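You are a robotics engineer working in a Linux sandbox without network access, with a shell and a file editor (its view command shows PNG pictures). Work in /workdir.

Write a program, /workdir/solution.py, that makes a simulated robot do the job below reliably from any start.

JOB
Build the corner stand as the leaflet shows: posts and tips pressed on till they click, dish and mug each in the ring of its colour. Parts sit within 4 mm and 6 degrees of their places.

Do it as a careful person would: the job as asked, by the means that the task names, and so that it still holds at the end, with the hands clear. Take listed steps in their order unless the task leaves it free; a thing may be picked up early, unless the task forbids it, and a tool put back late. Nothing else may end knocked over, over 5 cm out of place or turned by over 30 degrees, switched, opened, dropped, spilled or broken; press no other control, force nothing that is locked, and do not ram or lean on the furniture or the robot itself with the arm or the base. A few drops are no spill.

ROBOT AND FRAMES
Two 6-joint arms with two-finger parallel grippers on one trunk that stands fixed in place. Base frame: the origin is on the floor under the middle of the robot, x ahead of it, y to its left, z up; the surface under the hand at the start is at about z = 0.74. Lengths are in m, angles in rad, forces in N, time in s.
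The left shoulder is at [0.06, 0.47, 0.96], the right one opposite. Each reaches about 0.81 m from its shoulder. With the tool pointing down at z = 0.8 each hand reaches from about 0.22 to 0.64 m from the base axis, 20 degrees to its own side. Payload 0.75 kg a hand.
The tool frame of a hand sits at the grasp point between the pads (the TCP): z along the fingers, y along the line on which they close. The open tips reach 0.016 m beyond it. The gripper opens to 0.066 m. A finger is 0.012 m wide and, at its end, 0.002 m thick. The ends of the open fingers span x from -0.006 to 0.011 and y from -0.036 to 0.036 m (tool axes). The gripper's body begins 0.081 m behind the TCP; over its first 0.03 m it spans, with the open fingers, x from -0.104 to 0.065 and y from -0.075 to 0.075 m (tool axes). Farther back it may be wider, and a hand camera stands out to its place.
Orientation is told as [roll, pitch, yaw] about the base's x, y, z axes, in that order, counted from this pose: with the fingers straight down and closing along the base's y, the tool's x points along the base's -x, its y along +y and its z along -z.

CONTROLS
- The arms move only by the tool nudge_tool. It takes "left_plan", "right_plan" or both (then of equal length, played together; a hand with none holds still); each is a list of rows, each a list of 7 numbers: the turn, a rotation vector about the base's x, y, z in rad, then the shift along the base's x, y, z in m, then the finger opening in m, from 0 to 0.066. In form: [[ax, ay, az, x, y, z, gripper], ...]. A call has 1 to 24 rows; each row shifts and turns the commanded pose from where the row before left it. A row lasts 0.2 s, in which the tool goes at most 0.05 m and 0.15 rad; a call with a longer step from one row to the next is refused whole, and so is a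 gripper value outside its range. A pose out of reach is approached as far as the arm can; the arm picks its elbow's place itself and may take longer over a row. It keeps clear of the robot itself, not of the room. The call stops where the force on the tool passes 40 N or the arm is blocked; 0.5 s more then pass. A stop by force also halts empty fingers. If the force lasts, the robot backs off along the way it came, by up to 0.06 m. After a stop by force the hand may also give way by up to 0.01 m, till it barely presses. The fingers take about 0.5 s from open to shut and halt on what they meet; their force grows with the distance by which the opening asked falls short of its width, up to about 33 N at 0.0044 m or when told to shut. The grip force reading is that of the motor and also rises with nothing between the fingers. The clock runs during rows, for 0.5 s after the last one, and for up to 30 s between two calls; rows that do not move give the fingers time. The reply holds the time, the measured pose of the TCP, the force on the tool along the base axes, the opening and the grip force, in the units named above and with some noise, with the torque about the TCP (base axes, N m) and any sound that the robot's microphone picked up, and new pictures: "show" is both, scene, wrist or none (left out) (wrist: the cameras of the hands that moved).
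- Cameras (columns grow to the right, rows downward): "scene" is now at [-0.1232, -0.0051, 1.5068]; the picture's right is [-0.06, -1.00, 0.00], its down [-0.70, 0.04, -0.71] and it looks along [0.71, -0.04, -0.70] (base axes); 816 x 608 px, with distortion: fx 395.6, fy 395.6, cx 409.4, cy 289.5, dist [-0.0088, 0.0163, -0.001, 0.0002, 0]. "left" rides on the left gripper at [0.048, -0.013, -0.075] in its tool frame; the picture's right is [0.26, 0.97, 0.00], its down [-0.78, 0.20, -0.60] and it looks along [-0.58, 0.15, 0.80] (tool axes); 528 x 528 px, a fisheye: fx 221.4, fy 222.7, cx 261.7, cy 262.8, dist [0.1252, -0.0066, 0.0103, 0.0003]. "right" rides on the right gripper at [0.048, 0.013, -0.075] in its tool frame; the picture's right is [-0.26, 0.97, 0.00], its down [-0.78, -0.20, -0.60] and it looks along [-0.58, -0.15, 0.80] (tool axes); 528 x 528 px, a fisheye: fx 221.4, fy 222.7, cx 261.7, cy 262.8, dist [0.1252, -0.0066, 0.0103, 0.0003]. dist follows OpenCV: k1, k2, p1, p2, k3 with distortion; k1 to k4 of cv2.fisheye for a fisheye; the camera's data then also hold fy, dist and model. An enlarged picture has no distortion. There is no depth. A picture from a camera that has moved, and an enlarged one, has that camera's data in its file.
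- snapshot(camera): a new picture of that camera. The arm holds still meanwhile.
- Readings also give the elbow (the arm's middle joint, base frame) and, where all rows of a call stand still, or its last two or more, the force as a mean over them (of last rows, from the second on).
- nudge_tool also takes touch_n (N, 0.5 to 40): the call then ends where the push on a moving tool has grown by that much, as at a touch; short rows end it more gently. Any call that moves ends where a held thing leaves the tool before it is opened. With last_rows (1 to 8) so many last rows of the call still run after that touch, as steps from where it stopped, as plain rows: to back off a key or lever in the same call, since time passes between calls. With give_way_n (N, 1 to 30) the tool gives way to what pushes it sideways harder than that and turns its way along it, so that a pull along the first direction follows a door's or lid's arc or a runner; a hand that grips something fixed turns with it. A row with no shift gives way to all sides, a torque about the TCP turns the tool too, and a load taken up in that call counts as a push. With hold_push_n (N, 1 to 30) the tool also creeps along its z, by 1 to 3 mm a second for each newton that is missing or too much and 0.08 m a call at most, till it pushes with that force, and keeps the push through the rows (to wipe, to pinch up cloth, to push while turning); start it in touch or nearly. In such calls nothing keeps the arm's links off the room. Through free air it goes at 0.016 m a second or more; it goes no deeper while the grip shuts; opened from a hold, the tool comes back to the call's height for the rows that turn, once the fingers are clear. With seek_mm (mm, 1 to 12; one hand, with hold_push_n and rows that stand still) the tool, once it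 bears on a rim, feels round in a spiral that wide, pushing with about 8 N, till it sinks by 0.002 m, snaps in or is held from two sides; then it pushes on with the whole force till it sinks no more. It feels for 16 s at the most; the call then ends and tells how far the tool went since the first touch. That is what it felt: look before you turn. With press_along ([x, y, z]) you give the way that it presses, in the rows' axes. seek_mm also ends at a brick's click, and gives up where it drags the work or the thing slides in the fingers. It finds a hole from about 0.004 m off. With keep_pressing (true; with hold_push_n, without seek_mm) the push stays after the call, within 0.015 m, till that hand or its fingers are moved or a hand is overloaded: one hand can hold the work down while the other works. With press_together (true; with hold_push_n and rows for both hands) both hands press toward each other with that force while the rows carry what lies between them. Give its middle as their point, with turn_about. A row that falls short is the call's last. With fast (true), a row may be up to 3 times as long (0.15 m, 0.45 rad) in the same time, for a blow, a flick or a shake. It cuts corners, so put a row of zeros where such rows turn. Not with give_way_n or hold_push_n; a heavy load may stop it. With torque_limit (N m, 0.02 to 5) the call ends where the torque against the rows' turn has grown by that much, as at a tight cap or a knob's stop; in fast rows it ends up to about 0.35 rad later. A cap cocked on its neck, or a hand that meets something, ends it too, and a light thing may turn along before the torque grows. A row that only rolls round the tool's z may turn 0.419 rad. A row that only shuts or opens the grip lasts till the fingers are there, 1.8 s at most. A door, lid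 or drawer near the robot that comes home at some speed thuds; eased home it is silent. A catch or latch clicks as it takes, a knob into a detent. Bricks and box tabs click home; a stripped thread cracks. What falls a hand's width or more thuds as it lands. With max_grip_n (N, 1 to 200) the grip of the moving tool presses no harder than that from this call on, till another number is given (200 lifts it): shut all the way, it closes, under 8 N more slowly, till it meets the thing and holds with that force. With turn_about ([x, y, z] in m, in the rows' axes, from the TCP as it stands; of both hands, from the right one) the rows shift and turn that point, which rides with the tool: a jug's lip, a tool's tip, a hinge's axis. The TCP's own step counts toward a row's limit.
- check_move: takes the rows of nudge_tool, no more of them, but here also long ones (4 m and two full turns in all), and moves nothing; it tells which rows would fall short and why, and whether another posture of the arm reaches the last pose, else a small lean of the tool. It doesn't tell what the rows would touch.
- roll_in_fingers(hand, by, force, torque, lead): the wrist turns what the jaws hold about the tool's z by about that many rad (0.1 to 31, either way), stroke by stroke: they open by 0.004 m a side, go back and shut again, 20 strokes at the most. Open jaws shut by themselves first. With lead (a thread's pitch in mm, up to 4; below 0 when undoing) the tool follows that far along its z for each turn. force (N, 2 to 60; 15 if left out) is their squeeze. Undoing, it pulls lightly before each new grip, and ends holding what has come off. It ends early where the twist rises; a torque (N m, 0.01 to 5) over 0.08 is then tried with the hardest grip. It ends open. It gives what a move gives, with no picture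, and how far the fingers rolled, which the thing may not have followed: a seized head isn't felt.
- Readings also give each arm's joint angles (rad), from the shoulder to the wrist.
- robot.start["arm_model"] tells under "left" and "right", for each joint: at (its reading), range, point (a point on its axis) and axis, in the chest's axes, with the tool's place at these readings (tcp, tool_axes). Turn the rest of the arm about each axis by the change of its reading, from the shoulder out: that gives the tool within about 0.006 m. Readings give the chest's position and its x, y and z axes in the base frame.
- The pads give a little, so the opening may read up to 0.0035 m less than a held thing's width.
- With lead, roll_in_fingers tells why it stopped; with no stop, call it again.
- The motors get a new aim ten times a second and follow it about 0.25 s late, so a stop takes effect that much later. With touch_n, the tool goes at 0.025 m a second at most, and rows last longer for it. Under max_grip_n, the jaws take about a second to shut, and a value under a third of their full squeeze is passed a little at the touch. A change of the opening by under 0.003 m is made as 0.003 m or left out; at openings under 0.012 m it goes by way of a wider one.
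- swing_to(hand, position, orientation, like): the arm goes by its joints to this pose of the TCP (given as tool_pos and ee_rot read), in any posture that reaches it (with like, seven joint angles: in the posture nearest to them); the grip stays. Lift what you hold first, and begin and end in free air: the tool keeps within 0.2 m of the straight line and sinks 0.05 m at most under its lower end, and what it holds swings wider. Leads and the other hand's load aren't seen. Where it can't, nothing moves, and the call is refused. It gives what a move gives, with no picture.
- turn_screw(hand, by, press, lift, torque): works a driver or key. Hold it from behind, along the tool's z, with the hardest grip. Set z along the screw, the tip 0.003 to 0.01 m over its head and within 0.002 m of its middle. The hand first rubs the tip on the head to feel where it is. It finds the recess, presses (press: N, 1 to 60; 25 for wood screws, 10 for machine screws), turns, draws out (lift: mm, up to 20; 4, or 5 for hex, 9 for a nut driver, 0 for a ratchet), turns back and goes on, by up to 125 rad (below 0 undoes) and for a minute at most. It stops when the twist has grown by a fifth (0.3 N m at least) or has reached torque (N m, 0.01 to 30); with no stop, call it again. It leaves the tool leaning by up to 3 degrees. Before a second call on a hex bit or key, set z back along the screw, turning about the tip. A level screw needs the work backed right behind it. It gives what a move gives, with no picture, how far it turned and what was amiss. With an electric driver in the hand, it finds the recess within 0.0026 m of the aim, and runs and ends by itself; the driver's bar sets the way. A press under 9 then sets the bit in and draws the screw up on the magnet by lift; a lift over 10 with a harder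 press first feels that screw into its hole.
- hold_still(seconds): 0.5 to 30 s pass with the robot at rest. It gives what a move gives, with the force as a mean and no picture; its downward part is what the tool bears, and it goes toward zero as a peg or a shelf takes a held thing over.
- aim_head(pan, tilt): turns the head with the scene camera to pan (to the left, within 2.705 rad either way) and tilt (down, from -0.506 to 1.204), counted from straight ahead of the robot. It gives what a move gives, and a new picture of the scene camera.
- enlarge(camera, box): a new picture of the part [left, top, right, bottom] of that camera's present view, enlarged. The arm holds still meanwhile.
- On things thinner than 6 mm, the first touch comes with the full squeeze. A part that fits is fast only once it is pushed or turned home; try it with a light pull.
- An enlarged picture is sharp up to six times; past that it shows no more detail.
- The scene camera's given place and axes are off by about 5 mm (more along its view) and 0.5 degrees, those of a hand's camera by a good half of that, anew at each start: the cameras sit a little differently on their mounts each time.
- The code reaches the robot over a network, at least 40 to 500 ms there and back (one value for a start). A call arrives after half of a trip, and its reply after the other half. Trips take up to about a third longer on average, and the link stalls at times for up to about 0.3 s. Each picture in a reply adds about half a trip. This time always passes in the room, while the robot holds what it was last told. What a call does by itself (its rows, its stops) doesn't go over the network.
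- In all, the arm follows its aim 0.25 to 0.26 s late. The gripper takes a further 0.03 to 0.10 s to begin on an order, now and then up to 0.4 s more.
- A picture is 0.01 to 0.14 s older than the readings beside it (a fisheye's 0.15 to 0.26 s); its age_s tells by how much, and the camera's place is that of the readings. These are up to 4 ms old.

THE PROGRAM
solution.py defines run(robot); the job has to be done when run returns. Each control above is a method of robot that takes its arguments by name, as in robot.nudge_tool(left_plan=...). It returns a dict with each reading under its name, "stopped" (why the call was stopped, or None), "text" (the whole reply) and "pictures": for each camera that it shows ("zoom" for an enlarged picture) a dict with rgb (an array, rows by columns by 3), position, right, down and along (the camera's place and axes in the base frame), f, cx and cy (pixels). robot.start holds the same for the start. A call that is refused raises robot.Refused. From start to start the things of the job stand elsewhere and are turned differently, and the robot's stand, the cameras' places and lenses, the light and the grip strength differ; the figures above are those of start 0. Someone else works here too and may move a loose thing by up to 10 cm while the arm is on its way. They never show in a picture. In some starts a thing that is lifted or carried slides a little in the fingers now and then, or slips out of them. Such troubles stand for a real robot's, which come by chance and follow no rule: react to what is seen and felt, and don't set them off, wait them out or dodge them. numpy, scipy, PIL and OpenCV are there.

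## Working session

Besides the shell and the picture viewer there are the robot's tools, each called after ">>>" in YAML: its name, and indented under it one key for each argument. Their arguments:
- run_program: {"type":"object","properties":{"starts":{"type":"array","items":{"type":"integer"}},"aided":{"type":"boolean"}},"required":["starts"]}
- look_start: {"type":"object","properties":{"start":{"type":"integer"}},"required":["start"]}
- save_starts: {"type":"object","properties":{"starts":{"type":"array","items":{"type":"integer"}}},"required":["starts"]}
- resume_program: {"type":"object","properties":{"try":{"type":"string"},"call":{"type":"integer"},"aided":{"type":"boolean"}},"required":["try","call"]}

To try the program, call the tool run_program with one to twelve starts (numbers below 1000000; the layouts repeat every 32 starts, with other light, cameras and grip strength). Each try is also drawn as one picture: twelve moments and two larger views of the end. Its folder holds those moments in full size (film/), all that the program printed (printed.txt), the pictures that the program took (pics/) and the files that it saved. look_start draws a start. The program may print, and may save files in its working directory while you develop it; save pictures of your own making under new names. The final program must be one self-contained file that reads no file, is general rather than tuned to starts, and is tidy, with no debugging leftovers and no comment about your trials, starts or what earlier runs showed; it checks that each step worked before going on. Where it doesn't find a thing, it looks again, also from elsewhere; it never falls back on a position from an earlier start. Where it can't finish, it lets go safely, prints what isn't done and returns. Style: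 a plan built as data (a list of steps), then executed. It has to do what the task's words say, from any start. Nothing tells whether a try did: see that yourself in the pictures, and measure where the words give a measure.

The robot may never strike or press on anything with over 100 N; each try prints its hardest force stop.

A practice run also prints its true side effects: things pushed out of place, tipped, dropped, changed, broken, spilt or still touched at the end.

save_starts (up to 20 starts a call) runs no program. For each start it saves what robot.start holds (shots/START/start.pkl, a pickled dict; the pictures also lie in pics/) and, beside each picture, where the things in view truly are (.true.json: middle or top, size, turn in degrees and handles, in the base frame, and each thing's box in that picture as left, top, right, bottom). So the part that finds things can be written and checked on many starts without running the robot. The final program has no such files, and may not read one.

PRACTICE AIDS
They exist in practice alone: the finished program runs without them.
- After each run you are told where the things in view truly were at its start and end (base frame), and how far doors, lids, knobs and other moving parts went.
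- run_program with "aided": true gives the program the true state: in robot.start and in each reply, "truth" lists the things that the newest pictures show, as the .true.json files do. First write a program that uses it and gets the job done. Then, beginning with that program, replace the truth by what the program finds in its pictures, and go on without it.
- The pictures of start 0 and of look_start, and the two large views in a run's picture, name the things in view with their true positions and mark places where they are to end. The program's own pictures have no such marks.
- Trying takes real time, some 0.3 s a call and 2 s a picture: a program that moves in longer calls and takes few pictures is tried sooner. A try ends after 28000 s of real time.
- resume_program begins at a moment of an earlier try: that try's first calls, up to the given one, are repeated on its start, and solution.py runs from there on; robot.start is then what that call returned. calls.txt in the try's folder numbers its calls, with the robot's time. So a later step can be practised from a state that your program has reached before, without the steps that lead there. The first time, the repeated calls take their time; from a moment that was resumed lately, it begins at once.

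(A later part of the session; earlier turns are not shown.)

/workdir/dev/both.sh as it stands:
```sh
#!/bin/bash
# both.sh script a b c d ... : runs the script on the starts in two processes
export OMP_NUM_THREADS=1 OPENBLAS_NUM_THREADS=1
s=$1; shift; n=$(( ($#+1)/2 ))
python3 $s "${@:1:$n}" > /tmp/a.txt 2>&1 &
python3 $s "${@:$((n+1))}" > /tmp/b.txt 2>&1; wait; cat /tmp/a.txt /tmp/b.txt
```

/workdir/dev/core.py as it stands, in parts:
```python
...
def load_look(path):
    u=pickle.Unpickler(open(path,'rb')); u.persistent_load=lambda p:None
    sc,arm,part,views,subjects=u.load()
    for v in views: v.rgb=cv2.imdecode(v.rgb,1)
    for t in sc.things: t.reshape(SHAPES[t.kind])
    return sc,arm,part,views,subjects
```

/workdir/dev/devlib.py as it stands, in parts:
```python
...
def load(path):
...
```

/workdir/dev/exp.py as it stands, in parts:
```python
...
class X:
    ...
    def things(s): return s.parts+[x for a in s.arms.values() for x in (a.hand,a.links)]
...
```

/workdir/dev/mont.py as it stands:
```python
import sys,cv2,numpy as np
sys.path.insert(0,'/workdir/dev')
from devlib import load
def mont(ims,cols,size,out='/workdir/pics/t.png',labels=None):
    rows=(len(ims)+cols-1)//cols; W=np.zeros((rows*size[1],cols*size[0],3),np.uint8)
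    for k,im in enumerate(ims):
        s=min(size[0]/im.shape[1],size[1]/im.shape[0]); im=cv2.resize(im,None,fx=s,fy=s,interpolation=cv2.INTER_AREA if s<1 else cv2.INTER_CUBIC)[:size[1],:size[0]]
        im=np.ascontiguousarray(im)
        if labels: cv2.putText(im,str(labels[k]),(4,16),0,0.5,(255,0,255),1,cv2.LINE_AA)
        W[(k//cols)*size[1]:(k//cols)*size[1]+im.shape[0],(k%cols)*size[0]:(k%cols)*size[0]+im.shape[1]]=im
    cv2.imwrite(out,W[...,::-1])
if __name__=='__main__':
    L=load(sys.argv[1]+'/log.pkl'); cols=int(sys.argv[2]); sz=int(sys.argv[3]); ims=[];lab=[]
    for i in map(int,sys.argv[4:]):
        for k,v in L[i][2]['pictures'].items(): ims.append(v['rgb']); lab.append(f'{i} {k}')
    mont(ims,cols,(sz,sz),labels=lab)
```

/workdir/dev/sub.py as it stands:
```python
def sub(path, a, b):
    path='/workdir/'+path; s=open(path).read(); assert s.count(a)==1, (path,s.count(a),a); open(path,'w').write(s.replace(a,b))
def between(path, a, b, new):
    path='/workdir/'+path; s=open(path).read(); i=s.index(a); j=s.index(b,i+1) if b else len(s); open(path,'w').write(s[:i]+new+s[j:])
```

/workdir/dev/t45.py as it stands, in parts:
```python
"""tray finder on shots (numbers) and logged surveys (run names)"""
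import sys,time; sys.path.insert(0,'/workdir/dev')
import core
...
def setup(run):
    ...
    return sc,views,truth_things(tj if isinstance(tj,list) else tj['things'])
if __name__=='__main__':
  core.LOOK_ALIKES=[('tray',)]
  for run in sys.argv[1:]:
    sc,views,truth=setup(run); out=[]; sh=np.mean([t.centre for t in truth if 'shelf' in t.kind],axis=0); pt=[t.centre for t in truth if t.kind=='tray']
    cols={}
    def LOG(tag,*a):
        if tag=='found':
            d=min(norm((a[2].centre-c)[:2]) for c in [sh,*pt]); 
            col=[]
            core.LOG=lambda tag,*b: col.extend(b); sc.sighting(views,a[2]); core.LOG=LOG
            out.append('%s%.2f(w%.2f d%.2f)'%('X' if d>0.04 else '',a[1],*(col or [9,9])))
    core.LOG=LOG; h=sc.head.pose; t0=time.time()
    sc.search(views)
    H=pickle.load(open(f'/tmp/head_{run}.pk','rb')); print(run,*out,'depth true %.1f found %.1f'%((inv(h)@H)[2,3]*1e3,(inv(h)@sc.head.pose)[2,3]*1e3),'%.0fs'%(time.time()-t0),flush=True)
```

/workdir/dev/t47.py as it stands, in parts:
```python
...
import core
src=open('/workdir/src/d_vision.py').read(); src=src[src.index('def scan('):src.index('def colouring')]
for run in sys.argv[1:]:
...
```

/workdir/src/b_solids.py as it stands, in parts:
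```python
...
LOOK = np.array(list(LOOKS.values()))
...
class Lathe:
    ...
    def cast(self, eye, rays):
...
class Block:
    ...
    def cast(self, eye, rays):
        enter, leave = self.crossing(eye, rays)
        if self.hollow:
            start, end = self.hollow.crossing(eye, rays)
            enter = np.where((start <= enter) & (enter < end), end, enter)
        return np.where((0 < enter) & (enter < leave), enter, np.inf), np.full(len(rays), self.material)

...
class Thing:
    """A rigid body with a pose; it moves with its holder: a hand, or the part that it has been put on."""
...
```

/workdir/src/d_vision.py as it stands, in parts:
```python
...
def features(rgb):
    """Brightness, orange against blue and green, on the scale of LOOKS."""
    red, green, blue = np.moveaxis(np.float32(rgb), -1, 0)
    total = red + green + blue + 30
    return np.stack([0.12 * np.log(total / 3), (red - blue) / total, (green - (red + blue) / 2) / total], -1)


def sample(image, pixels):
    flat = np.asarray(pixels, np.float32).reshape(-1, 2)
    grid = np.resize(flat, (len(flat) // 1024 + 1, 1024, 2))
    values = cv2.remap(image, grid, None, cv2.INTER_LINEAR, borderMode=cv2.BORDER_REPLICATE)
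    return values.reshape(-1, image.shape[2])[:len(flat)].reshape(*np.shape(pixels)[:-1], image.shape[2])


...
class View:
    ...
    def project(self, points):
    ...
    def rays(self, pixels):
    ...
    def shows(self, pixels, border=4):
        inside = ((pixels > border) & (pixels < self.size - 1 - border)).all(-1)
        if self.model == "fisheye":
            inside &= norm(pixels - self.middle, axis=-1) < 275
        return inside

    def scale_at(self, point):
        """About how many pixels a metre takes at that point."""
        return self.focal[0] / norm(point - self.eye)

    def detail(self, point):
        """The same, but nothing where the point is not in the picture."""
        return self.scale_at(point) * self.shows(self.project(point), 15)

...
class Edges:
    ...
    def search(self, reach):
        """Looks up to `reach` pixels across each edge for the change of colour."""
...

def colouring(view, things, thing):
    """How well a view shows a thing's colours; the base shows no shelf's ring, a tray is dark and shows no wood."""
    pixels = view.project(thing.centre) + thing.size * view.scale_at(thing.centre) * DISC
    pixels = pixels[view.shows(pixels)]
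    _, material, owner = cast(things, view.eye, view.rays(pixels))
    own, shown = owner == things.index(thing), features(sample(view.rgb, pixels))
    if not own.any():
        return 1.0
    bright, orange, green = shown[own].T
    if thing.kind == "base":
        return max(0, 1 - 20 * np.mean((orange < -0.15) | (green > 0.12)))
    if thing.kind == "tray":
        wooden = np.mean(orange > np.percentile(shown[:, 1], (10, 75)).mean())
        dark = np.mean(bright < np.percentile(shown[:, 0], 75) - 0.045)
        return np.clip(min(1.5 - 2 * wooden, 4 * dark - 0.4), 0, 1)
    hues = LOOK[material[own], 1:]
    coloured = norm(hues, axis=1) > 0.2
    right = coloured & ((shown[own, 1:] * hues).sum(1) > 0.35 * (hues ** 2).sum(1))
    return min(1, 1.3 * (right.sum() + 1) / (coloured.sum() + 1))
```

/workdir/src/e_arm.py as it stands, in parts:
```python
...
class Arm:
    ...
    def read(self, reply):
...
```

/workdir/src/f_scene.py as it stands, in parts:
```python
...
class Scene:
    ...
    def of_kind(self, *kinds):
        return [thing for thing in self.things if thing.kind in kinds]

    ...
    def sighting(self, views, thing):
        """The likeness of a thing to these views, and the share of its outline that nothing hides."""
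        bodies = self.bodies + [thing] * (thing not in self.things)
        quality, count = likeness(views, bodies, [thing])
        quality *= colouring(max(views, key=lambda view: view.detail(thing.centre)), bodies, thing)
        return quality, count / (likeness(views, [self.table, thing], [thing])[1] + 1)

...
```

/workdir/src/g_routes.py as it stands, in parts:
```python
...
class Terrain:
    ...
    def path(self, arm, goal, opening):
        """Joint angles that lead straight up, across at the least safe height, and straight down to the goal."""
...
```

View /workdir/pics/t.png

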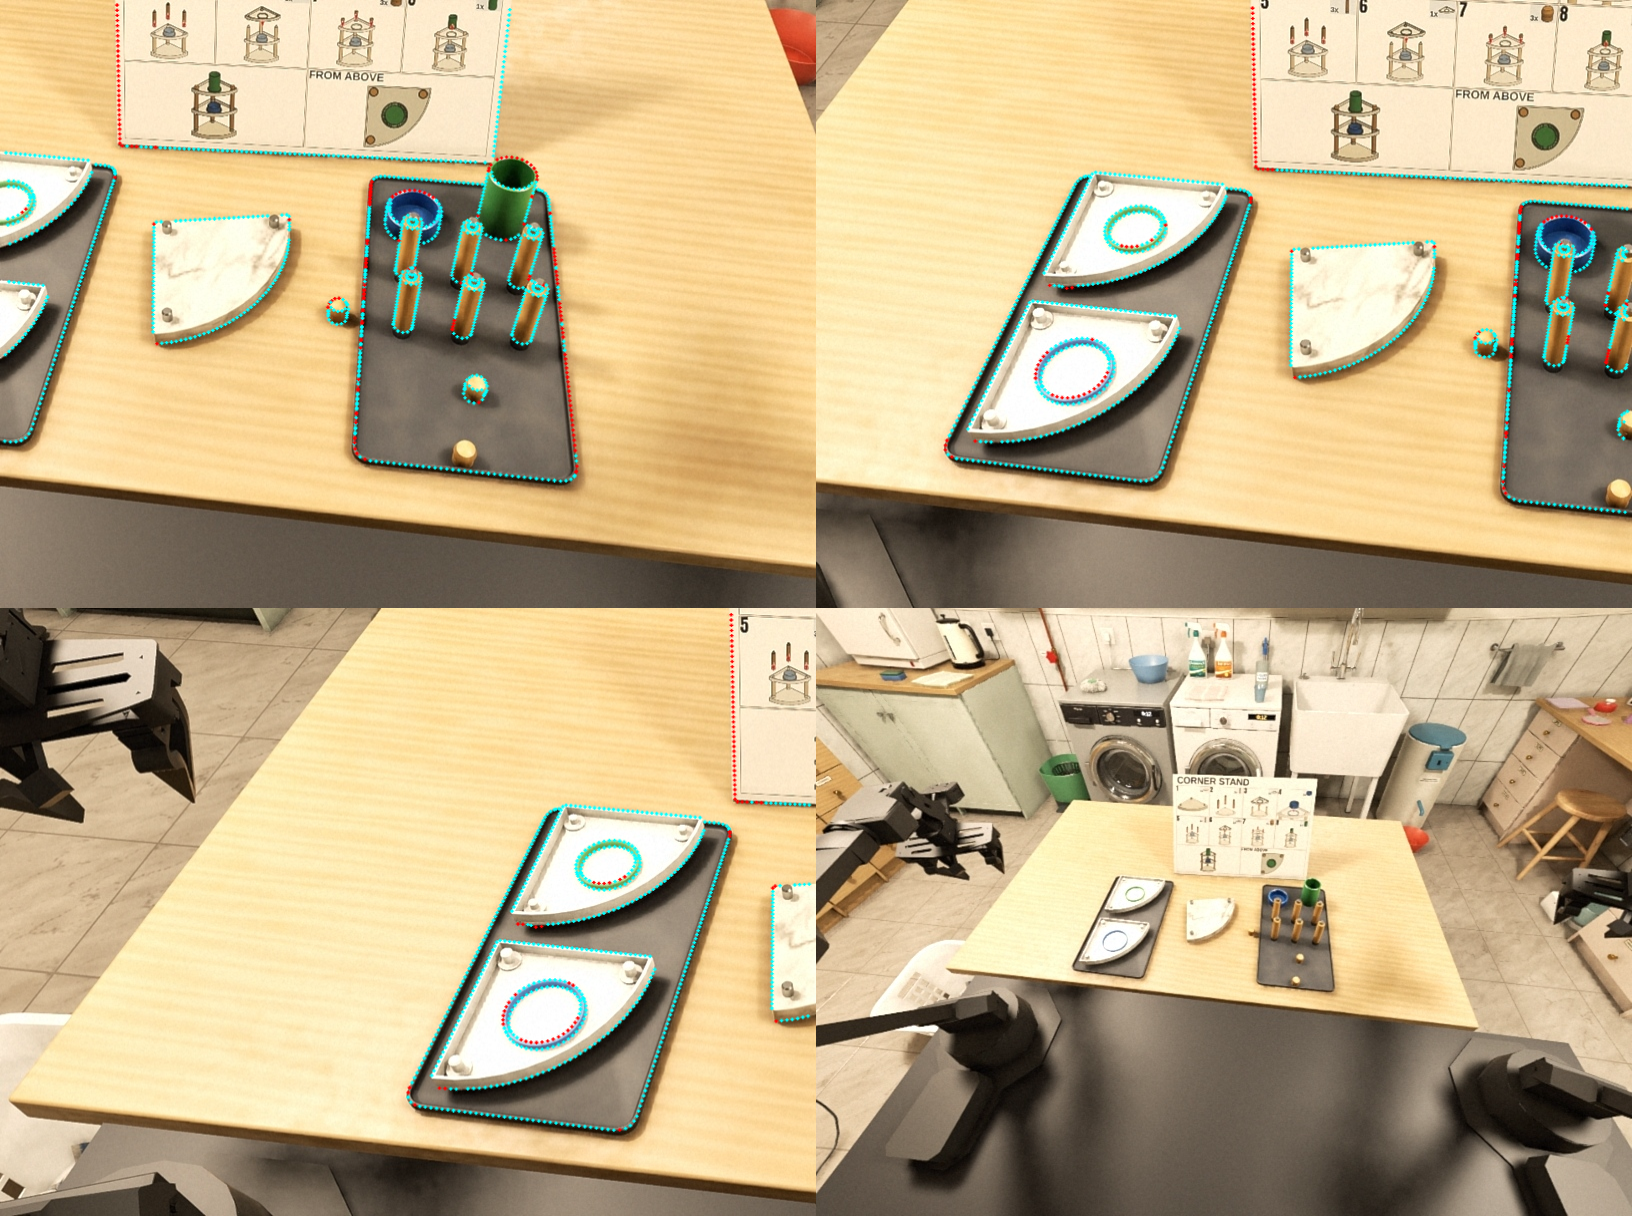

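```bash
cd /workdir; sed -n 1,45p src/b_solids.py; cat > dev/t51.py <<'E'
"""colour statistics of the true things"""
import sys,time; sys.path.insert(0,'/workdir/dev')
from t45 import *
for run in sys.argv[1:]:
    sc,views,truth=setup(run); sc.head.pose=pickle.load(open(f'/tmp/head_{run}.pk','rb')); sc.things+=[t for t in truth if t.kind in PARTS]; out=[]
    for thing in sc.of_kind(*FLAT,'dish','mug'):
        view=max(views,key=lambda v:v.detail(thing.centre)); things=sc.bodies
        pixels = view.project(thing.centre) + thing.size * view.scale_at(thing.centre) * DISC; pixels = pixels[view.shows(pixels)]
        _, material, owner = cast(things, view.eye, view.rays(pixels))
        own, shown = owner == things.index(thing), features(sample(view.rgb, pixels))[:,1:]
        if own.sum()<30: continue
        hues = LOOK[material[own], 1:]; col = norm(hues, axis=1) > 0.2
        if thing.kind=='base': out.append('base %s'%np.percentile(shown[own],(3,50,97),axis=0).T.round(2).tolist()); continue
        w=np.median(shown[own][~col],axis=0) if (~col).sum()>10 else np.zeros(2)
        f=lambda s:np.percentile((s[col]*hues[col]).sum(1)/(hues[col]**2).sum(1),25)
        if col.sum()>3: out.append('%s %.2f %.2f'%(thing.kind,f(shown[own]),f(shown[own]-w))+(' b%.2f'%colouring(view,things,Thing('base',thing.pose)) if 0 else ''))
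    print(run,*out,sep=' | ',flush=True)
E
bash dev/both.sh dev/t51.py $(cd runs; ls -d 040_* 038_* 035_*)
```

```text
# ----------------------------------------------------------------------------
# Solids: they cast rays, give their edges and tell how near a point is
# ----------------------------------------------------------------------------

# How each material looks: brightness (steel has none of its own), orange against blue, green.
LOOKS = {
    "table": (0.62, 0.18, 0.03), "tray": (0.52, 0.0, 0.0), "marble": (0.63, 0.02, 0.0),
    "white": (0.65, 0.01, 0.0), "bamboo": (0.57, 0.32, 0.02), "end grain": (0.6, 0.25, 0.02),
    "steel": (np.nan, 0.02, 0.0), "mirrored bamboo": (0.51, 0.26, 0.02), "hole": (0.45, 0.0, 0.0),
    "blue": (0.58, -0.33, -0.02), "green": (0.55, 0.02, 0.26),
    "robot": (0.42, 0.0, 0.0), "finger": (0.45, 0.04, 0.0), "paper": (0.63, 0.04, 0.01), "room": (0.60, 0.04, 0.0),
    "table or tray": (0.57, 0.09, 0.015), "blue inside": (0.52, -0.34, -0.02), "green inside": (0.46, 0.02, 0.24)}
MATERIAL = {name: number for number, name in enumerate(LOOKS)}
LOOK = np.array(list(LOOKS.values()))
WOODEN = np.isin(list(LOOKS), ("table", "bamboo", "end grain"))
# Materials whose look varies, and the only ones against which their edges can be relied on.
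FICKLE = {"robot": (), "room": ("blue", "green"), "steel": ("bamboo", "end grain", "mirrored bamboo")}


class Lathe:
    """A body of revolution about an upright axis; the profile lists (radius, height, material)."""

    def __init__(self, profile, centre=(0.0, 0.0)):
        self.centre = np.array([*centre, 0.0])
        self.r, self.z = np.array([p[:2] for p in profile], float).T
        self.materials = [MATERIAL[p[2]] for p in profile[1:]]

    def bands(self):
        return zip(self.r[:-1], self.z[:-1], self.r[1:], self.z[1:], self.materials)

    def corners(self):
        reach = self.r.max()
        return self.centre + list(itertools.product((-reach, reach), (-reach, reach),
                                                    (self.z.min(), self.z.max())))

    def cast(self, eye, rays):
        ex, ey, ez = eye - self.centre
        dx, dy, dz = rays.T
        depth, seen = np.full(len(rays), np.inf), np.zeros(len(rays), int)
        for r0, z0, r1, z1, material in self.bands():
            with np.errstate(all="ignore"):
                if z0 == z1:
                    t = (z0 - ez) / dz
035_start0 | base [[0.02, 0.03, 0.12], [0.0, 0.01, 0.02]] | soap shelf 0.38 0.43 | mug shelf 0.36 0.34 | dish 0.79 0.79 | mug 0.63 0.63
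035_start20 | base [[0.02, 0.03, 0.17], [0.0, 0.01, 0.01]] | soap shelf 0.32 0.35 | mug shelf 0.33 0.31 | dish 0.72 0.72 | mug 0.60 0.60
035_start24 | base [[0.04, 0.05, 0.17], [0.0, 0.01, 0.01]] | soap shelf 0.44 0.53 | mug shelf 0.41 0.39 | dish 0.73 0.73 | mug 0.74 0.74
035_start26 | base [[0.05, 0.05, 0.21], [0.0, 0.0, 0.01]] | soap shelf 0.37 0.48 | mug shelf 0.37 0.36 | dish 0.58 0.58 | mug 0.65 0.65
035_start28 | base [[0.03, 0.04, 0.15], [0.0, 0.01, 0.01]] | soap shelf 0.49 0.53 | mug shelf 0.43 0.41 | dish 0.41 0.41 | mug 0.74 0.74
035_start29 | base [[0.02, 0.04, 0.15], [0.0, 0.01, 0.01]] | soap shelf 0.34 0.38 | mug shelf 0.35 0.33 | dish 0.78 0.78 | mug 0.72 0.72
035_start30 | base [[0.0, 0.01, 0.13], [0.0, 0.0, 0.01]] | soap shelf 0.40 0.40 | mug shelf 0.30 0.30 | dish 0.79 0.79 | mug 0.70 0.70
035_start31 | base [[0.03, 0.04, 0.18], [0.0, 0.0, 0.01]] | soap shelf 0.44 0.49 | mug shelf 0.40 0.38 | dish 0.54 0.54 | mug 0.74 0.74
038_start12 | base [[0.04, 0.05, 0.15], [-0.0, 0.0, 0.0]] | soap shelf 0.36 0.45 | mug shelf 0.38 0.37 | dish 0.34 0.34 | mug 0.72 0.72
038_start13 | base [[0.03, 0.04, 0.21], [0.01, 0.01, 0.02]] | soap shelf 0.48 0.54 | mug shelf 0.45 0.41 | dish 0.79 0.79 | mug 0.74 0.74
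038_start17 | base [[0.03, 0.04, 0.19], [0.01, 0.01, 0.02]] | soap shelf 0.44 0.49 | mug shelf 0.40 0.37 | dish 0.63 0.63 | mug 0.76 0.76
038_start2 | base [[0.04, 0.04, 0.18], [0.0, 0.0, 0.01]] | soap shelf 0.31 0.39 | mug shelf 0.33 0.31 | dish 0.66 0.66 | mug 0.62 0.62
038_start20 | base [[0.02, 0.03, 0.18], [0.0, 0.01, 0.01]] | soap shelf 0.32 0.36 | mug shelf 0.33 0.30 | dish 0.74 0.74 | mug 0.61 0.61
038_start22 | base [[0.03, 0.04, 0.16], [0.0, 0.0, 0.01]] | soap shelf 0.41 0.48 | mug shelf 0.40 0.38 | dish 0.76 0.76 | mug 0.64 0.64
038_start7 | base [[-0.0, 0.0, 0.17], [-0.0, 0.0, 0.01]] | soap shelf 0.24 0.24 | mug shelf 0.27 0.27 | dish 0.65 0.65 | mug 0.64 0.64
038_start9 | base [[0.01, 0.02, 0.14], [0.0, 0.01, 0.02]] | soap shelf 0.50 0.51 | mug shelf 0.35 0.33 | dish 0.80 0.80 | mug 0.65 0.65
040_start1019 | base [[0.02, 0.04, 0.19], [0.01, 0.01, 0.02]] | soap shelf 0.15 0.20 | mug shelf 0.33 0.29 | dish 0.51 0.51 | mug 0.77 0.77
040_start2019 | base [[0.03, 0.04, 0.18], [0.0, 0.0, 0.01]] | soap shelf 0.23 0.31 | mug shelf 0.36 0.35 | dish 0.72 0.72 | mug 0.66 0.66
040_start2022 | base [[0.05, 0.06, 0.23], [0.0, 0.0, 0.01]] | soap shelf 0.25 0.37 | mug shelf 0.39 0.37 | dish 0.68 0.68 | mug 0.69 0.69
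040_start2027 | base [[0.02, 0.02, 0.12], [0.0, 0.0, 0.01]] | soap shelf 0.42 0.46 | mug shelf 0.36 0.35 | dish 0.58 0.58 | mug 0.71 0.71
040_start2042 | base [[0.04, 0.05, 0.21], [0.0, 0.0, 0.01]] | soap shelf 0.31 0.40 | mug shelf 0.33 0.30 | dish 0.56 0.56 | mug 0.64 0.64
040_start2043 | base [[0.02, 0.02, 0.13], [0.0, 0.01, 0.01]] | soap shelf 0.36 0.38 | mug shelf 0.39 0.37 | dish 0.71 0.71 | mug 0.73 0.73
040_start2046 | base [[0.05, 0.05, 0.19], [-0.0, 0.0, 0.01]] | soap shelf 0.31 0.42 | mug shelf 0.36 0.35 | dish 0.67 0.67 | mug 0.71 0.71
040_start2047 | base [[0.03, 0.04, 0.21], [0.01, 0.01, 0.02]] | soap shelf 0.41 0.47 | mug shelf 0.46 0.43 | dish 0.41 0.41 | mug 0.72 0.72
```

```bash
cd /workdir; python3 - <<'E'
import sys; sys.path.insert(0,'dev')
from sub import *
between('src/d_vision.py','''def colouring(''','','''def colouring(view, things, thing):
    """How well a view shows a thing's colours; the base must not show a shelf's ring, and a tray is dark."""
    pixels = view.project(thing.centre) + thing.size * view.scale_at(thing.centre) * DISC
    pixels = pixels[view.shows(pixels)]
    _, material, owner = cast(things, view.eye, view.rays(pixels))
    own, shown = owner == things.index(thing), features(sample(view.rgb, pixels))
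    if not own.any():
        return 1.0
    bright, orange, green = shown[own].T
    if thing.kind == "base":
        return max(0, 1 - 20 * np.mean((orange < -0.07) | (green > 0.06)))
    if thing.kind == "tray":
        return np.clip(4 * np.mean(bright < np.percentile(shown[:, 0], 75) - 0.045) - 0.5, 0, 1)
    hues = LOOK[material[own], 1:]
    coloured = norm(hues, axis=1) > 0.2
    right = coloured & ((shown[own, 1:] * hues).sum(1) > (0.2 if thing.kind in FLAT else 0.35) * (hues ** 2).sum(1))
    return min(1, 1.3 * (right.sum() + 1) / (coloured.sum() + 1))
''')
E
python3 - <<'E'
s=open('/workdir/dev/t45.py').read()
s=s[:s.index("if __name__")]+'''if __name__=='__main__':
  core.LOOK_ALIKES=[('tray',),('leaflet',),FLAT]
  for run in sys.argv[1:]:
    sc,views,truth=setup(run); out=[]; sh=np.mean([t.centre for t in truth if 'shelf' in t.kind],axis=0); pt=[t.centre for t in truth if t.kind=='tray']
    def LOG(tag,*a):
        if tag=='found' and a[1]>0.1:
            d=min(norm((a[2].centre-c)[:2]) for c in ([sh,*pt] if a[0]=='tray' else [t.centre for t in truth if t.kind==a[0]]+[np.zeros(3)]))
            out.append('%s%s %.2f'%('X' if d>0.04 else '',a[0][:4],a[1]))
    core.LOG=LOG; t0=time.time()
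    sc.search(views)
    print(run,*out,'| re',*['%.2f'%sc.sighting(views,t)[0] for t in sc.of_kind('tray')],flush=True)
'''
open('/workdir/dev/t45.py','w').write(s)
E
nohup bash dev/both.sh dev/t45.py $(cd runs; ls -d 040_* 038_* 035_* 036_start{1,3,5} 032_start{2,9,13,23} 029_start{4,11,16,19}) > /tmp/flat.txt 2>&1 &
grep -v LAG runs/040_start2043/dev.log | sed -n '78,92p;253,352p' | cut -c1-200
```

```text
182  638   down [-0.4  0.1  1.9 -0.4 -0.4 -0.4]
183  642   press 3.0 [-0.5  0.7 -0.2 -0.4 -0.3 -0.2] F [-0.9 -0.4  4. ]
184  643   press 5.5 [-0.4  0.4 -0.3 -0.4 -0.2 -0.1] F [-1.2 -0.6  6.7]
185  645   press 8.0 [-0.6  0.4 -0.5 -0.1  0.2 -0.2] F [ 0.2 -0.9  8.4]
186  647   press 10.5 [-0.6  0.3 -0.7 -0.   0.3 -0.1] F [-1.2  0.5 11.9]
187  649    heard snap
187  649   press 13.0 [-0.4 -0.  -1.6  0.1  0.3  0.1] F [ 0.4 -1.4 13. ]
188  650   press 0 [ 0.2 -0.1  0.2  0.1  0.   0.2] F [ 2.2 -1.7 -1. ]
192  662 ROUTE soap shelf on the x left cost 0.3 lean 0.10 w3 [0.412 0.433 0.745] [-0.15 -1.04  2.04  0.    0.64 -0.09]
196  671   look#26 q [0.97 0.98] hand [ 0.1  1.5  0.6  0.  -0.2 -0. ]  part [-0.1  0.7  0. ] err [-0.5  1.2  0.5] tilt 0
199  676   look#27 q [0.93 0.97] hand [ 0.3  0.7 -0.5  0.1 -0.3 -0.1]  part [0.6 0.4 0. ] err [-0.4  1.6  0.5] tilt 0
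204  686   grasp miss [-0.4 -0.4  2.8 -0.1  0.1 -0.5]
205  688    STOPPED stopped in row 1 (left hand): the force on the tool passed its limit at 44 N (the readings are from after the stop); the commanded pose is now the measured one [[-0.4, 1.0, 2.7], [
205  688 PRINT Trouble: the left arm stopped: stopped in row 1 (left hand): the force on the tool passed its limit at 44 N (the readings are from after the stop); the commanded pose is now the measure
214  700 follow soap shelf (0.01,) 0.43197718 0.97077185 [ 0.0006 -0.0047  0.     -0.     -0.0001 -0.0071]
637 1623   look#88 q [0.78 0.65] hand [ 0.1 -0.2  0.1 -0.1  0.2  0.1]  part [-0.8  1.2 -0.5] err [ 2.3  1.8 -0.5] tilt 0
637 1623   down [-0.2  0.7 -0.5  1.6  0.5 -1.4]
637 1624 ROUTE tip on the x left cost 1.8 lean 0.60 w20 [ 0.356 -0.115  0.745] [-1.19 -0.35  0.81  0.43  0.57 -0.65]
641 1634 ways [0.83 0.83 0.24 0.27 0.35 0.31 0.55 0.51 0.46 0.28 0.36 0.22 0.35 0.42 0.55]
641 1634   look#89 q [0.86 0.83] hand [-0.6  0.2 -1.9  0.3 -0.1 -0.1]  part [ 0.9  0.4 -0. ] err [ 2.8 -0.4 -0. ] tilt 0
644 1639 ways [0.92 0.92 0.49 0.29 0.34 0.27 0.58 0.62 0.34 0.23 0.32 0.22 0.52 0.59 0.53]
644 1639   look#90 q [0.93 0.9 ] hand [-0.1 -0.9 -1.5  0.3 -0.3 -0.1]  part [-1.5  0.4 -0. ] err [ 1.3  0.6 -0. ] tilt 0
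649 1644   grasp miss [-0.8  1.1 -2.1  0.5  0.3  0.2]
651 1649  deliver seat [0.522 0.086 0.964] gap 17.8 [-0.55 -0.65  0.62 -0.52  1.32  1.17]
657 1675   look#91 q [0.76 1.  ] hand [ 0.   0.1  1.  -0.1  0.3  0.1] 
661 1682   look#92 q [0.87 0.66] hand [-0.5 -0.4  0.4  0.3 -0.  -0. ]  inhand [-1.3  0.7  1.4 -0.3 -0.7  1.2] err [ 2.4  1.8 -0. ] tilt 0
666 1696 ways [0.42 0.33 0.22 0.22]
666 1697   look#93 q [0.77 0.41] hand [-0.4 -0.4 -0.3 -0.3 -0.2  0. ]  inhand [-0.1  0.1 -0.2  0.  -0.6  0.3] err [ 2.4  1.9 -0.3] tilt 1
671 1715 ways [0.49 0.22 0.24 0.23]
671 1717   look#94 q [0.8  0.49] hand [-0.1 -0.2  0.2 -0.1 -0.1 -0.1]  inhand [ 0.2 -0.   0.   0.6  0.3 -0. ] err [2.5 1.8 0.3] tilt 2
672 1726   hover [-0.3  0.6 13.1  0.8  0.9 -0.5]
674 1733   press 1.5 [ 0.1  0.2 -0.2  0.1 -0.  -0. ] F [-0.1 -0.5  5.4]
675 1736   press 3.0 [ 0.2 -0.1 -0.2  0.2 -0.1 -0.1] F [ 4.4 -2.6 10.6]
676 1740   press 5.5 [-0.9  0.8 -0.3  0.2 -0.3 -0.4] F [-2.1  0.6  6.9]
677 1743   press 8.0 [-0.8  0.7 -0.4  0.1 -0.3 -0.3] F [-1.   0.4 10.4]
681 1750 ways [0.51 0.24 0.27 0.25]
681 1751   look#95 q [0.77 0.51] hand [-0.3 -0.1  0.  -0.  -0.  -0. ]  inhand [-0.9 -0.3  0.4  0.3 -3.8 -0.2] err [2.4 1.2 0.2] tilt 3
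682 1761   press 10.5 [-0.   0.3 -0.3 -0.   0.  -0.7] F [-0.6 -0.9 13.5]
683 1764   press 10.5 [ 0.1  0.1 -0.4  0.1 -0.2 -0.7] F [ 1.5 -1.8 15.3]
687 1770 ways [0.55 0.38 0.29 0.31]
687 1772   look#96 q [0.82 0.54] hand [-0.2  0.1  0.  -0.  -0.1  0. ]  inhand [-0.1  0.   0.1  0.2 -0.6  0.4] err [ 2.4  1.8 -0.1] tilt 1
688 1780   press 13.0 [-0.1  0.2 -0.2 -0.3 -0.5 -0.9] F [ 3.  -2.8 17.1]
689 1784   press 13.0 [-0.2  0.1 -0.1  0.1 -0.2 -0.5] F [-1.9 -0.1 12.9]
693 1790 ways [0.56 0.38 0.33 0.35]
693 1791   look#97 q [0.82 0.56] hand [-0.  -0.1  0.1  0.  -0.  -0. ]  inhand [ 0.   0.  -0.   0.1 -0.2  0.1] err [ 2.4  1.6 -0.1] tilt 1
694 1799   press 15.5 [ 0.2 -0.1 -0.   0.1 -0.3 -0.5] F [ 4.6 -2.9 18.7]
695 1803   press 15.5 [-0.   0.  -0.   0.  -0.3 -0.6] F [ 5.3 -3.9 18.9]
699 1809 ways [0.55 0.36 0.32 0.35]
699 1810   look#98 q [0.82 0.54] hand [-0.1 -0.1 -0.  -0.  -0.1  0. ]  inhand [ 0.  -0.1 -0.1 -0.5  0.1 -0.9] err [ 2.2  1.6 -0.1] tilt 1
700 1818   press 18.0 [-0.6  0.2 -0.1  0.4 -0.4 -0.4] F [ 0.1 -1.  18.9]
701 1821   press 18.0 [-0.5  0.1 -0.2  0.4 -0.4 -0.4] F [-3.7  1.4 17.3]
705 1827 ways [0.56 0.33 0.32 0.34]
705 1828   look#99 q [0.83 0.56] hand [-0.   0.1  0.2 -0.  -0.  -0. ]  inhand [-0.1  0.1  0.2  0.2 -0.5  0.4] err [ 2.2  0.8 -0.2] tilt 1
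705 1829   down [-0.2 -0.   7.8 -0.1 -0.4 -0.8]
710 1843   look#100 q [0.88 0.71] hand [-0.1 -0.1 -0.4  0.1 -0.   0. ]  inhand [ 0.2  0.1 -0.  -0.2  0.5  0.1] err [3.1 1.3 0.3] tilt 1
715 1856 ways [0.58 0.34 0.31 0.32]
715 1858   look#101 q [0.83 0.57] hand [-0.2 -0.2 -0.  -0.1 -0.1 -0. ]  inhand [-0.2 -0.  -0.  -0.1 -0.7 -0.1] err [2.5 1.3 0.6] tilt 1
720 1880   hover [-1.2 -0.2 12.5 -0.4 -0.3  0.2]
722 1886   press 1.5 [-0.2  0.2 -0.1 -0.1 -0.1  0.1] F [ 5.1 -2.5 10.6]
723 1890   press 3.0 [-0.8  0.9  0.2 -0.2  0.3  0. ] F [-4.1  3.   3.1]
724 1893   press 5.5 [-0.3  0.6  0.1 -0.1  0.3 -0. ] F [-0.7  1.1  8.3]
725 1896   press 8.0 [ 0.6  0.1 -0.4 -0.1 -0.1 -0.2] F [ 4.  -2.2 14.2]
729 1902 ways [0.56 0.37 0.34 0.29]
729 1903   look#102 q [0.82 0.57] hand [-0.2  0.3  0.  -0.1 -0.1 -0.1]  inhand [-0.   0.  -0.  -0.2  0.1 -0.2] err [ 2.3  1.5 -0.2] tilt 1
730 1910   press 10.5 [-0.5  0.5 -0.1 -0.1 -0.3  0.1] F [-4.2  1.9 12.2]
731 1913   press 10.5 [-0.3  0.4  0.1  0.   0.1 -0.2] F [-4.   2.5 12.5]
735 1921 ways [0.58 0.35 0.34 0.37]
735 1923   look#103 q [0.84 0.57] hand [-0.1 -0.2  0.2  0.   0.  -0. ]  inhand [ 0.   0.2  0.  -1.3  0.1 -1.2] err [ 2.2  1.3 -0. ] tilt 1
736 1933   press 13.0 [ 0.   0.1 -0.   0.2 -0.2  0.2] F [ 4.2 -2.9 18.1]
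737 1937   press 13.0 [ 0.   0.2 -0.   0.2 -0.2  0.2] F [-3.3  0.8 15.6]
741 1944 ways [0.56 0.32 0.34 0.38]
741 1946   look#104 q [0.85 0.57] hand [-0.2 -0.1  0.1  0.   0.  -0. ]  inhand [-0.1 -0.1  0.   0.2 -0.7 -0.2] err [2.1 0.4 0.1] tilt 1
742 1956   press 15.5 [-0.2  0.2 -0.1 -0.  -0.  -0.1] F [-3.5  2.5 15.8]
743 1960   press 15.5 [ 0.1  0.2 -0.1  0.1  0.1 -0.3] F [-4.8  2.1 15.9]
747 1967 ways [0.57 0.3  0.33 0.27]
747 1968   look#105 q [0.86 0.58] hand [-0.1 -0.1 -0.1  0.  -0.   0.1]  inhand [ 0.  -0.  -0.   0.3 -0.2  0.8] err [ 2.1  0.4 -0. ] tilt 1
748 1978   press 18.0 [ 0.3  0.  -0.1 -0.2 -0.3 -0.7] F [-1.9  1.5 19.9]
749 1981   press 18.0 [ 0.3  0.  -0.2 -0.3 -0.4 -0.5] F [ 3.5 -2.  23.6]
753 1990 ways [0.56 0.36 0.35 0.39]
753 1991   look#106 q [0.85 0.57] hand [ 0.   0.  -0.  -0.  -0.  -0.1]  inhand [-0.1 -0.   0.1  0.2 -0.3  0.3] err [ 2.2  0.4 -0.2] tilt 1
753 1992   down [-0.  -0.1  7.8 -0.6 -0.3 -0.9]
758 2013   look#107 q [0.85 0.62] hand [ 0.1 -0.1 -0.1 -0.   0.1 -0. ]  inhand [ 0.2 -0.1  0.   0.3  0.2 -0.2] err [2.8 0.4 0.2] tilt 1
763 2034   look#108 q [0.86 0.61] hand [-0.1 -0.2 -0.1  0.   0.   0. ]  inhand [ 0.1 -0.  -0.   0.1  0.3 -0.1] err [ 2.1  0.5 -0. ] tilt 1
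765 2047   hover [ 1.1 -0.5 11.9 -0.  -0.1 -0.1]
767 2054   press 1.5 [ 0.2  0.  -0.3 -0.1 -0.  -0. ] F [ 4.6 -2.4  9.9]
768 2057   press 3.0 [-0.7  0.6  0.1 -0.1 -0.1 -0.4] F [-0.3 -0.4  6.4]
769 2061   press 5.5 [-0.5  0.4 -0.   0.   0.1 -0.1] F [-5.3  2.5  5.3]
770 2064   press 8.0 [-0.3  0.3 -0.   0.1  0.2 -0. ] F [ 0.4 -0.6 10.5]
774 2072 ways [0.57 0.35 0.32 0.33]
774 2073   look#109 q [0.86 0.57] hand [-0.2 -0.1  0.1 -0.  -0.1 -0.1]  inhand [ 0.5  0.3 -1.  -0.5  2.6  0.1] err [2.3 0.9 0.4] tilt 4
775 2084   press 10.5 [-0.4  0.  -0.  -0.1 -0.7 -0.2] F [ 4.9 -5.  15.9]
776 2087   press 10.5 [-0.7  0.3  0.1  0.  -0.6 -0.3] F [-0.6 -0.2 12.2]
780 2095 ways [0.54 0.3  0.31 0.32]
780 2099   look#110 q [0.81 0.54] hand [-0.1  0.   0.1  0.  -0.  -0.1]  inhand [-0.2 -0.3  0.2  1.  -0.1  0.2] err [2.8 0.5 0.5] tilt 2
781 2110   press 13.0 [-0.3  0.3 -0.1 -0.3 -0.5 -0.3] F [ 7.8 -6.2 18. ]
782 2114   press 13.0 [-0.4  0.4 -0.1 -0.3 -0.5 -0.4] F [-0.4 -2.4 13.6]
786 2120 ways [0.53 0.22 0.29 0.28]
786 2121   look#111 q [0.79 0.53] hand [-0.1 -0.  -0.1  0.  -0.1  0. ]  inhand [ 0.1  0.1 -0.   0.2  0.1  0.5] err [2.3 0.7 0.3] tilt 1
787 2130   press 15.5 [-0.4  0.1 -0.  -0.  -0.8 -0.6] F [ 6.4 -6.4 17.6]
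788 2133   press 15.5 [-0.6  0.2 -0.  -0.  -0.8 -0.6] F [ 3.8 -3.5 15. ]
792 2140 ways [0.57 0.3  0.3  0.28]
792 2141   look#112 q [0.79 0.56] hand [ 0.  0.  0.  0. -0. -0.]  inhand [-0.  -0.1  0.   0.3 -0.   0.2] err [ 2.1 -0.2  0.3] tilt 1
793 2152   press 18.0 [-0.9  0.2 -2.   0.  -0.5 -0.2] F [ 8.4 -8.7 19.3]
794 2155   press 18.0 [-0.8  0.2 -2.1 -0.1 -0.5 -0.4] F [ 6.6 -5.4 21.6]
798 2164 ways [0.51 0.32 0.31 0.33]
798 2169   look#113 q [0.78 0.5 ] hand [-0. -0.  0.  0. -0.  0.]  inhand [-0.4  0.3 -0.1 -0.9 -1.3  1.1] err [ 2.4 -0.2  0.5] tilt 2
798 2170   down [-0.4 -0.1  6.5 -1.5 -1.8 -0.6]
799 2181   press 0 [ 0.  -0.1  0.2 -0.1 -0.1  0. ] F [ 7.  -4.1  5.3]
803 2207  PUSH tip right cost 1.4 lean 1.18 [ 1.01 -0.58  0.78 -1.1   0.54 -0.29]
804 2217    heard thud, thud
810 2230   look#114 q [0.45 0.  ] hand [-0.8  0.4 -1.   0.2  0.1 -0.1]  part [ 0.2 -0.1  1.3] err [-62.9 -76.7 232.2] tilt 85
810 2230 PRINT Trouble: the right camera does not show the tip where expected
820 2245 follow base (0.01,) 0.34008202 0.49482492 [ 0.0022 -0.0004 -0.     -0.     -0.      0.0075]
820 2247 follow base (0.02, 0.007) 0.49482492 0.49487484 [ 0.  0. -0. -0. -0.  0.]
820 2249 follow base (0.05, 0.015) 0.49482492 0.49486917 [ 0.      0.      0.      0.0001 -0.      0.    ]
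```

```bash
cd /workdir; cat dev/tiptruth.py; python3 dev/tiptruth.py 040_start2043 580 812 | cut -c1-200 | awk 'NR%2==0' | head -70;  grep -v LAG runs/040_start2043/dev.log | sed -n '227,254p' | cut -c1-160
```

```text
import sys; sys.path.insert(0,'/workdir/dev')
from core import *
def replies(run):
    with open(f'/workdir/runs/{run}/log.pkl','rb') as f:
        while 1:
            try: yield pickle.load(f)
            except EOFError: return
def tips_on_shelf(r):
    sh=[t for t in r.get('truth') or [] if t['name']=='mug shelf']
    if not sh or not r.get('pictures'): return None
    c=np.array(sh[0]['centre']); S=flat_pose(c[0],c[1],c[2]-.013,np.radians(sh[0]['yaw']-90))@pose((-.07,-.07,0)); out=[]
    for t in r['truth']:
        if t['name']=='post tip' and t['centre'][2]>0.95:
            c=apply(inv(S),t['centre']); k=min(range(3),key=lambda k:norm(c[:2]-PEGS[k]))
            out.append((k,mm(np.r_[c[:2]-PEGS[k],c[2]-STUD_FOOT-.011]).tolist(),t['tilt']))
    return sorted(out)
if __name__=='__main__':
    a,b=int(sys.argv[2]),int(sys.argv[3]); last=None
    for i,(n,kw,r) in enumerate(replies(sys.argv[1])):
        out=tips_on_shelf(r)
        if a<=i<=b and out and out!=last: print(i,out); last=out; T=r['truth']
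    print([t for t in T if t['name'] in('post tip','mug shelf')][:2])
594 [(0, [3.2, -1.0, 23.0], 5)]
599 [(0, [0.6, 1.6, 20.0], 5)]
619 [(0, [0.2, -0.4, 5.0], 5)]
657 [(0, [0.2, -0.4, 0.0], 0), (1, [-2.1, -1.5, 59.0], 0)]
669 [(0, [0.2, -0.4, 0.0], 0), (1, [1.0, -1.0, 16.0], 2)]
685 [(0, [0.4, 0.6, 0.0], 0), (1, [0.2, 0.1, 8.0], 1)]
703 [(0, [0.2, -0.4, 0.0], 0), (1, [0.0, -0.9, 8.0], 1)]
713 [(0, [-0.8, -0.2, 0.0], 0), (1, [-0.8, 0.3, 9.0], 1)]
733 [(0, [0.4, -0.2, 0.0], 0), (1, [-0.5, 0.1, 8.0], 1)]
751 [(0, [0.4, -0.2, -1.0], 0), (1, [-0.7, -0.9, 7.0], 1)]
757 [(0, [0.2, -0.4, 0.0], 0), (1, [1.4, -4.2, 17.0], 1)]
772 [(0, [-0.8, -0.2, 0.0], 0), (1, [-0.8, 0.3, 8.0], 4)]
784 [(0, [0.2, -0.4, 0.0], 0), (1, [0.2, 0.1, 8.0], 1)]
796 [(0, [-0.8, -0.2, 0.0], 0), (1, [0.0, -0.9, 6.0], 2)]
581 1476  deliver seat [0.501 0.194 0.964] gap 17.8 [-0.58 -1.07  1.25  0.02  0.95  0.03]
587 1502   look#82 q [0.88 1.  ] hand [-0.2 -0.2 -0.1  0.1 -0.   0.1] 
591 1512   look#83 q [0.89 0.78] hand [-0.9 -0.6  0.3 -0.  -0.2  0.1]  inhand [-5.1  1.7 -0.2 -1.5 -6.6  1.1] err [ 2.5  0.8 -0.3] tilt 12
596 1522   look#84 q [0.83 0.73] hand [ 0.   0.   0.  -0.1 -0.  -0.1]  inhand [ 0.   0.1  0.1 -0.9 -0.3  0.3] err [ 2.1  0.9 -0.2] tilt 5
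601 1532   look#85 q [0.82 0.7 ] hand [ 0.1 -0.1 -0.   0.  -0.1 -0. ]  inhand [ 0.1  0.1  0.2 -0.8 -0.3  0.2] err [ 2.2  1.4 -0.6] tilt 5
602 1536   hover [ 0.3 -0.1 14.6  0.1 -0.3  0.2]
604 1543   press 1.5 [ 0.1  0.  -0.1 -0.   0.   0. ] F [ 0.4 -0.4  7.5]
605 1546   press 3.0 [-1.1  0.7 -0.2 -0.1 -0.1  0.2] F [-0.3 -0.2  6.9]
606 1548   press 5.5 [-1.1  0.7 -0.3  0.1  0.  -0.2] F [-0.8  1.4  8.8]
607 1551   press 8.0 [-1.   0.6 -1.1  0.   0.2 -0.1] F [-1.   0.1 11.2]
611 1558 ways [0.58 0.26 0.47 0.35]
611 1559   look#86 q [0.8  0.59] hand [-0.   0.2 -0.   0.1  0.1 -0.1]  inhand [-0.6  0.7 -0.  -3.2 -3.4 -0.2] err [ 2.7  1.6 -0.4] tilt 5
611 1560   down [ 0.8  0.9  4.6  0.8 -4.2  1. ]
612 1568   press 0 [ 0.2 -0.3  0.1 -0.1  0.1 -0.2] F [ 3.4 -2.   5.3]
616 1579  PUSH tip left cost 0.9 lean 1.18 [-0.23 -0.73  1.06 -1.15  1.52  0.36]
620 1587   look#87 q [0.8  0.66] hand [-0.3  0.7 -0.2 -0.3  0.1  0.2]  part [ 1.2 -1.7 -0.6] err [ 1.3  2.1 -0.7] tilt 5
625 1596   press 6 [-0.6 -0.1  2.  -0.3  0.5  0.2] F [-3.1  0.7  9.4]
626 1598   press 8.0 [-0.6 -0.   6.3 -0.4  0.3  0.1] F [ 0.   0.5 12.4]
627 1601   press 12.0 [-0.3 -0.1  6.  -0.2  0.3  0.1] F [ 0.2  0.2 14.6]
628 1603    heard snap
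628 1603   press 16.0 [-0.1  0.9  2.   0.5  0.3  0.1] F [-1.2 -1.2 16.3]
629 1606   press 20.0 [ 1.1  0.6  1.1  0.3 -0.7 -0. ] F [ 2.6 -1.5 22.4]
630 1608   press 24.0 [ 1.5  0.5  0.8  0.  -0.5  0.2] F [ 6.3 -1.3 29.2]
631 1611   press 28.0 [ 1.4  0.5  0.7  0.1 -0.3  0.3] F [ 6.5 -1.6 31.7]
632 1614   press 32.0 [ 1.2  0.7  0.6  0.1 -0.2  0.2] F [ 8.3 -2.3 36.9]
633 1617   press 0 [-0.9  0.3  1.2 -0.1  0.2  0. ] F [ 4.6 -1.1  1. ]
637 1623   look#88 q [0.78 0.65] hand [ 0.1 -0.2  0.1 -0.1  0.2  0.1]  part [-0.8  1.2 -0.5] err [ 2.3  1.8 -0.5] tilt 0
637 1623   down [-0.2  0.7 -0.5  1.6  0.5 -1.4]
```

```bash
cd /workdir; cat /tmp/flat.txt; python3 - <<'E'
import sys; sys.path.insert(0,'/workdir/dev')
from core import *
rows=[]
for n in (86,99):
    sc,arm,part,views,subj=load_look(f'runs/040_start2043/look{n:03d}.pk')
    rows.append(np.hstack([cv2.resize(v.rgb,(int(v.rgb.shape[1]*600/v.rgb.shape[0]),600)) for v in views]))
cv2.imwrite('pics/t.png',np.vstack(rows)[...,::-1])
E
```

```text
(no output)
```

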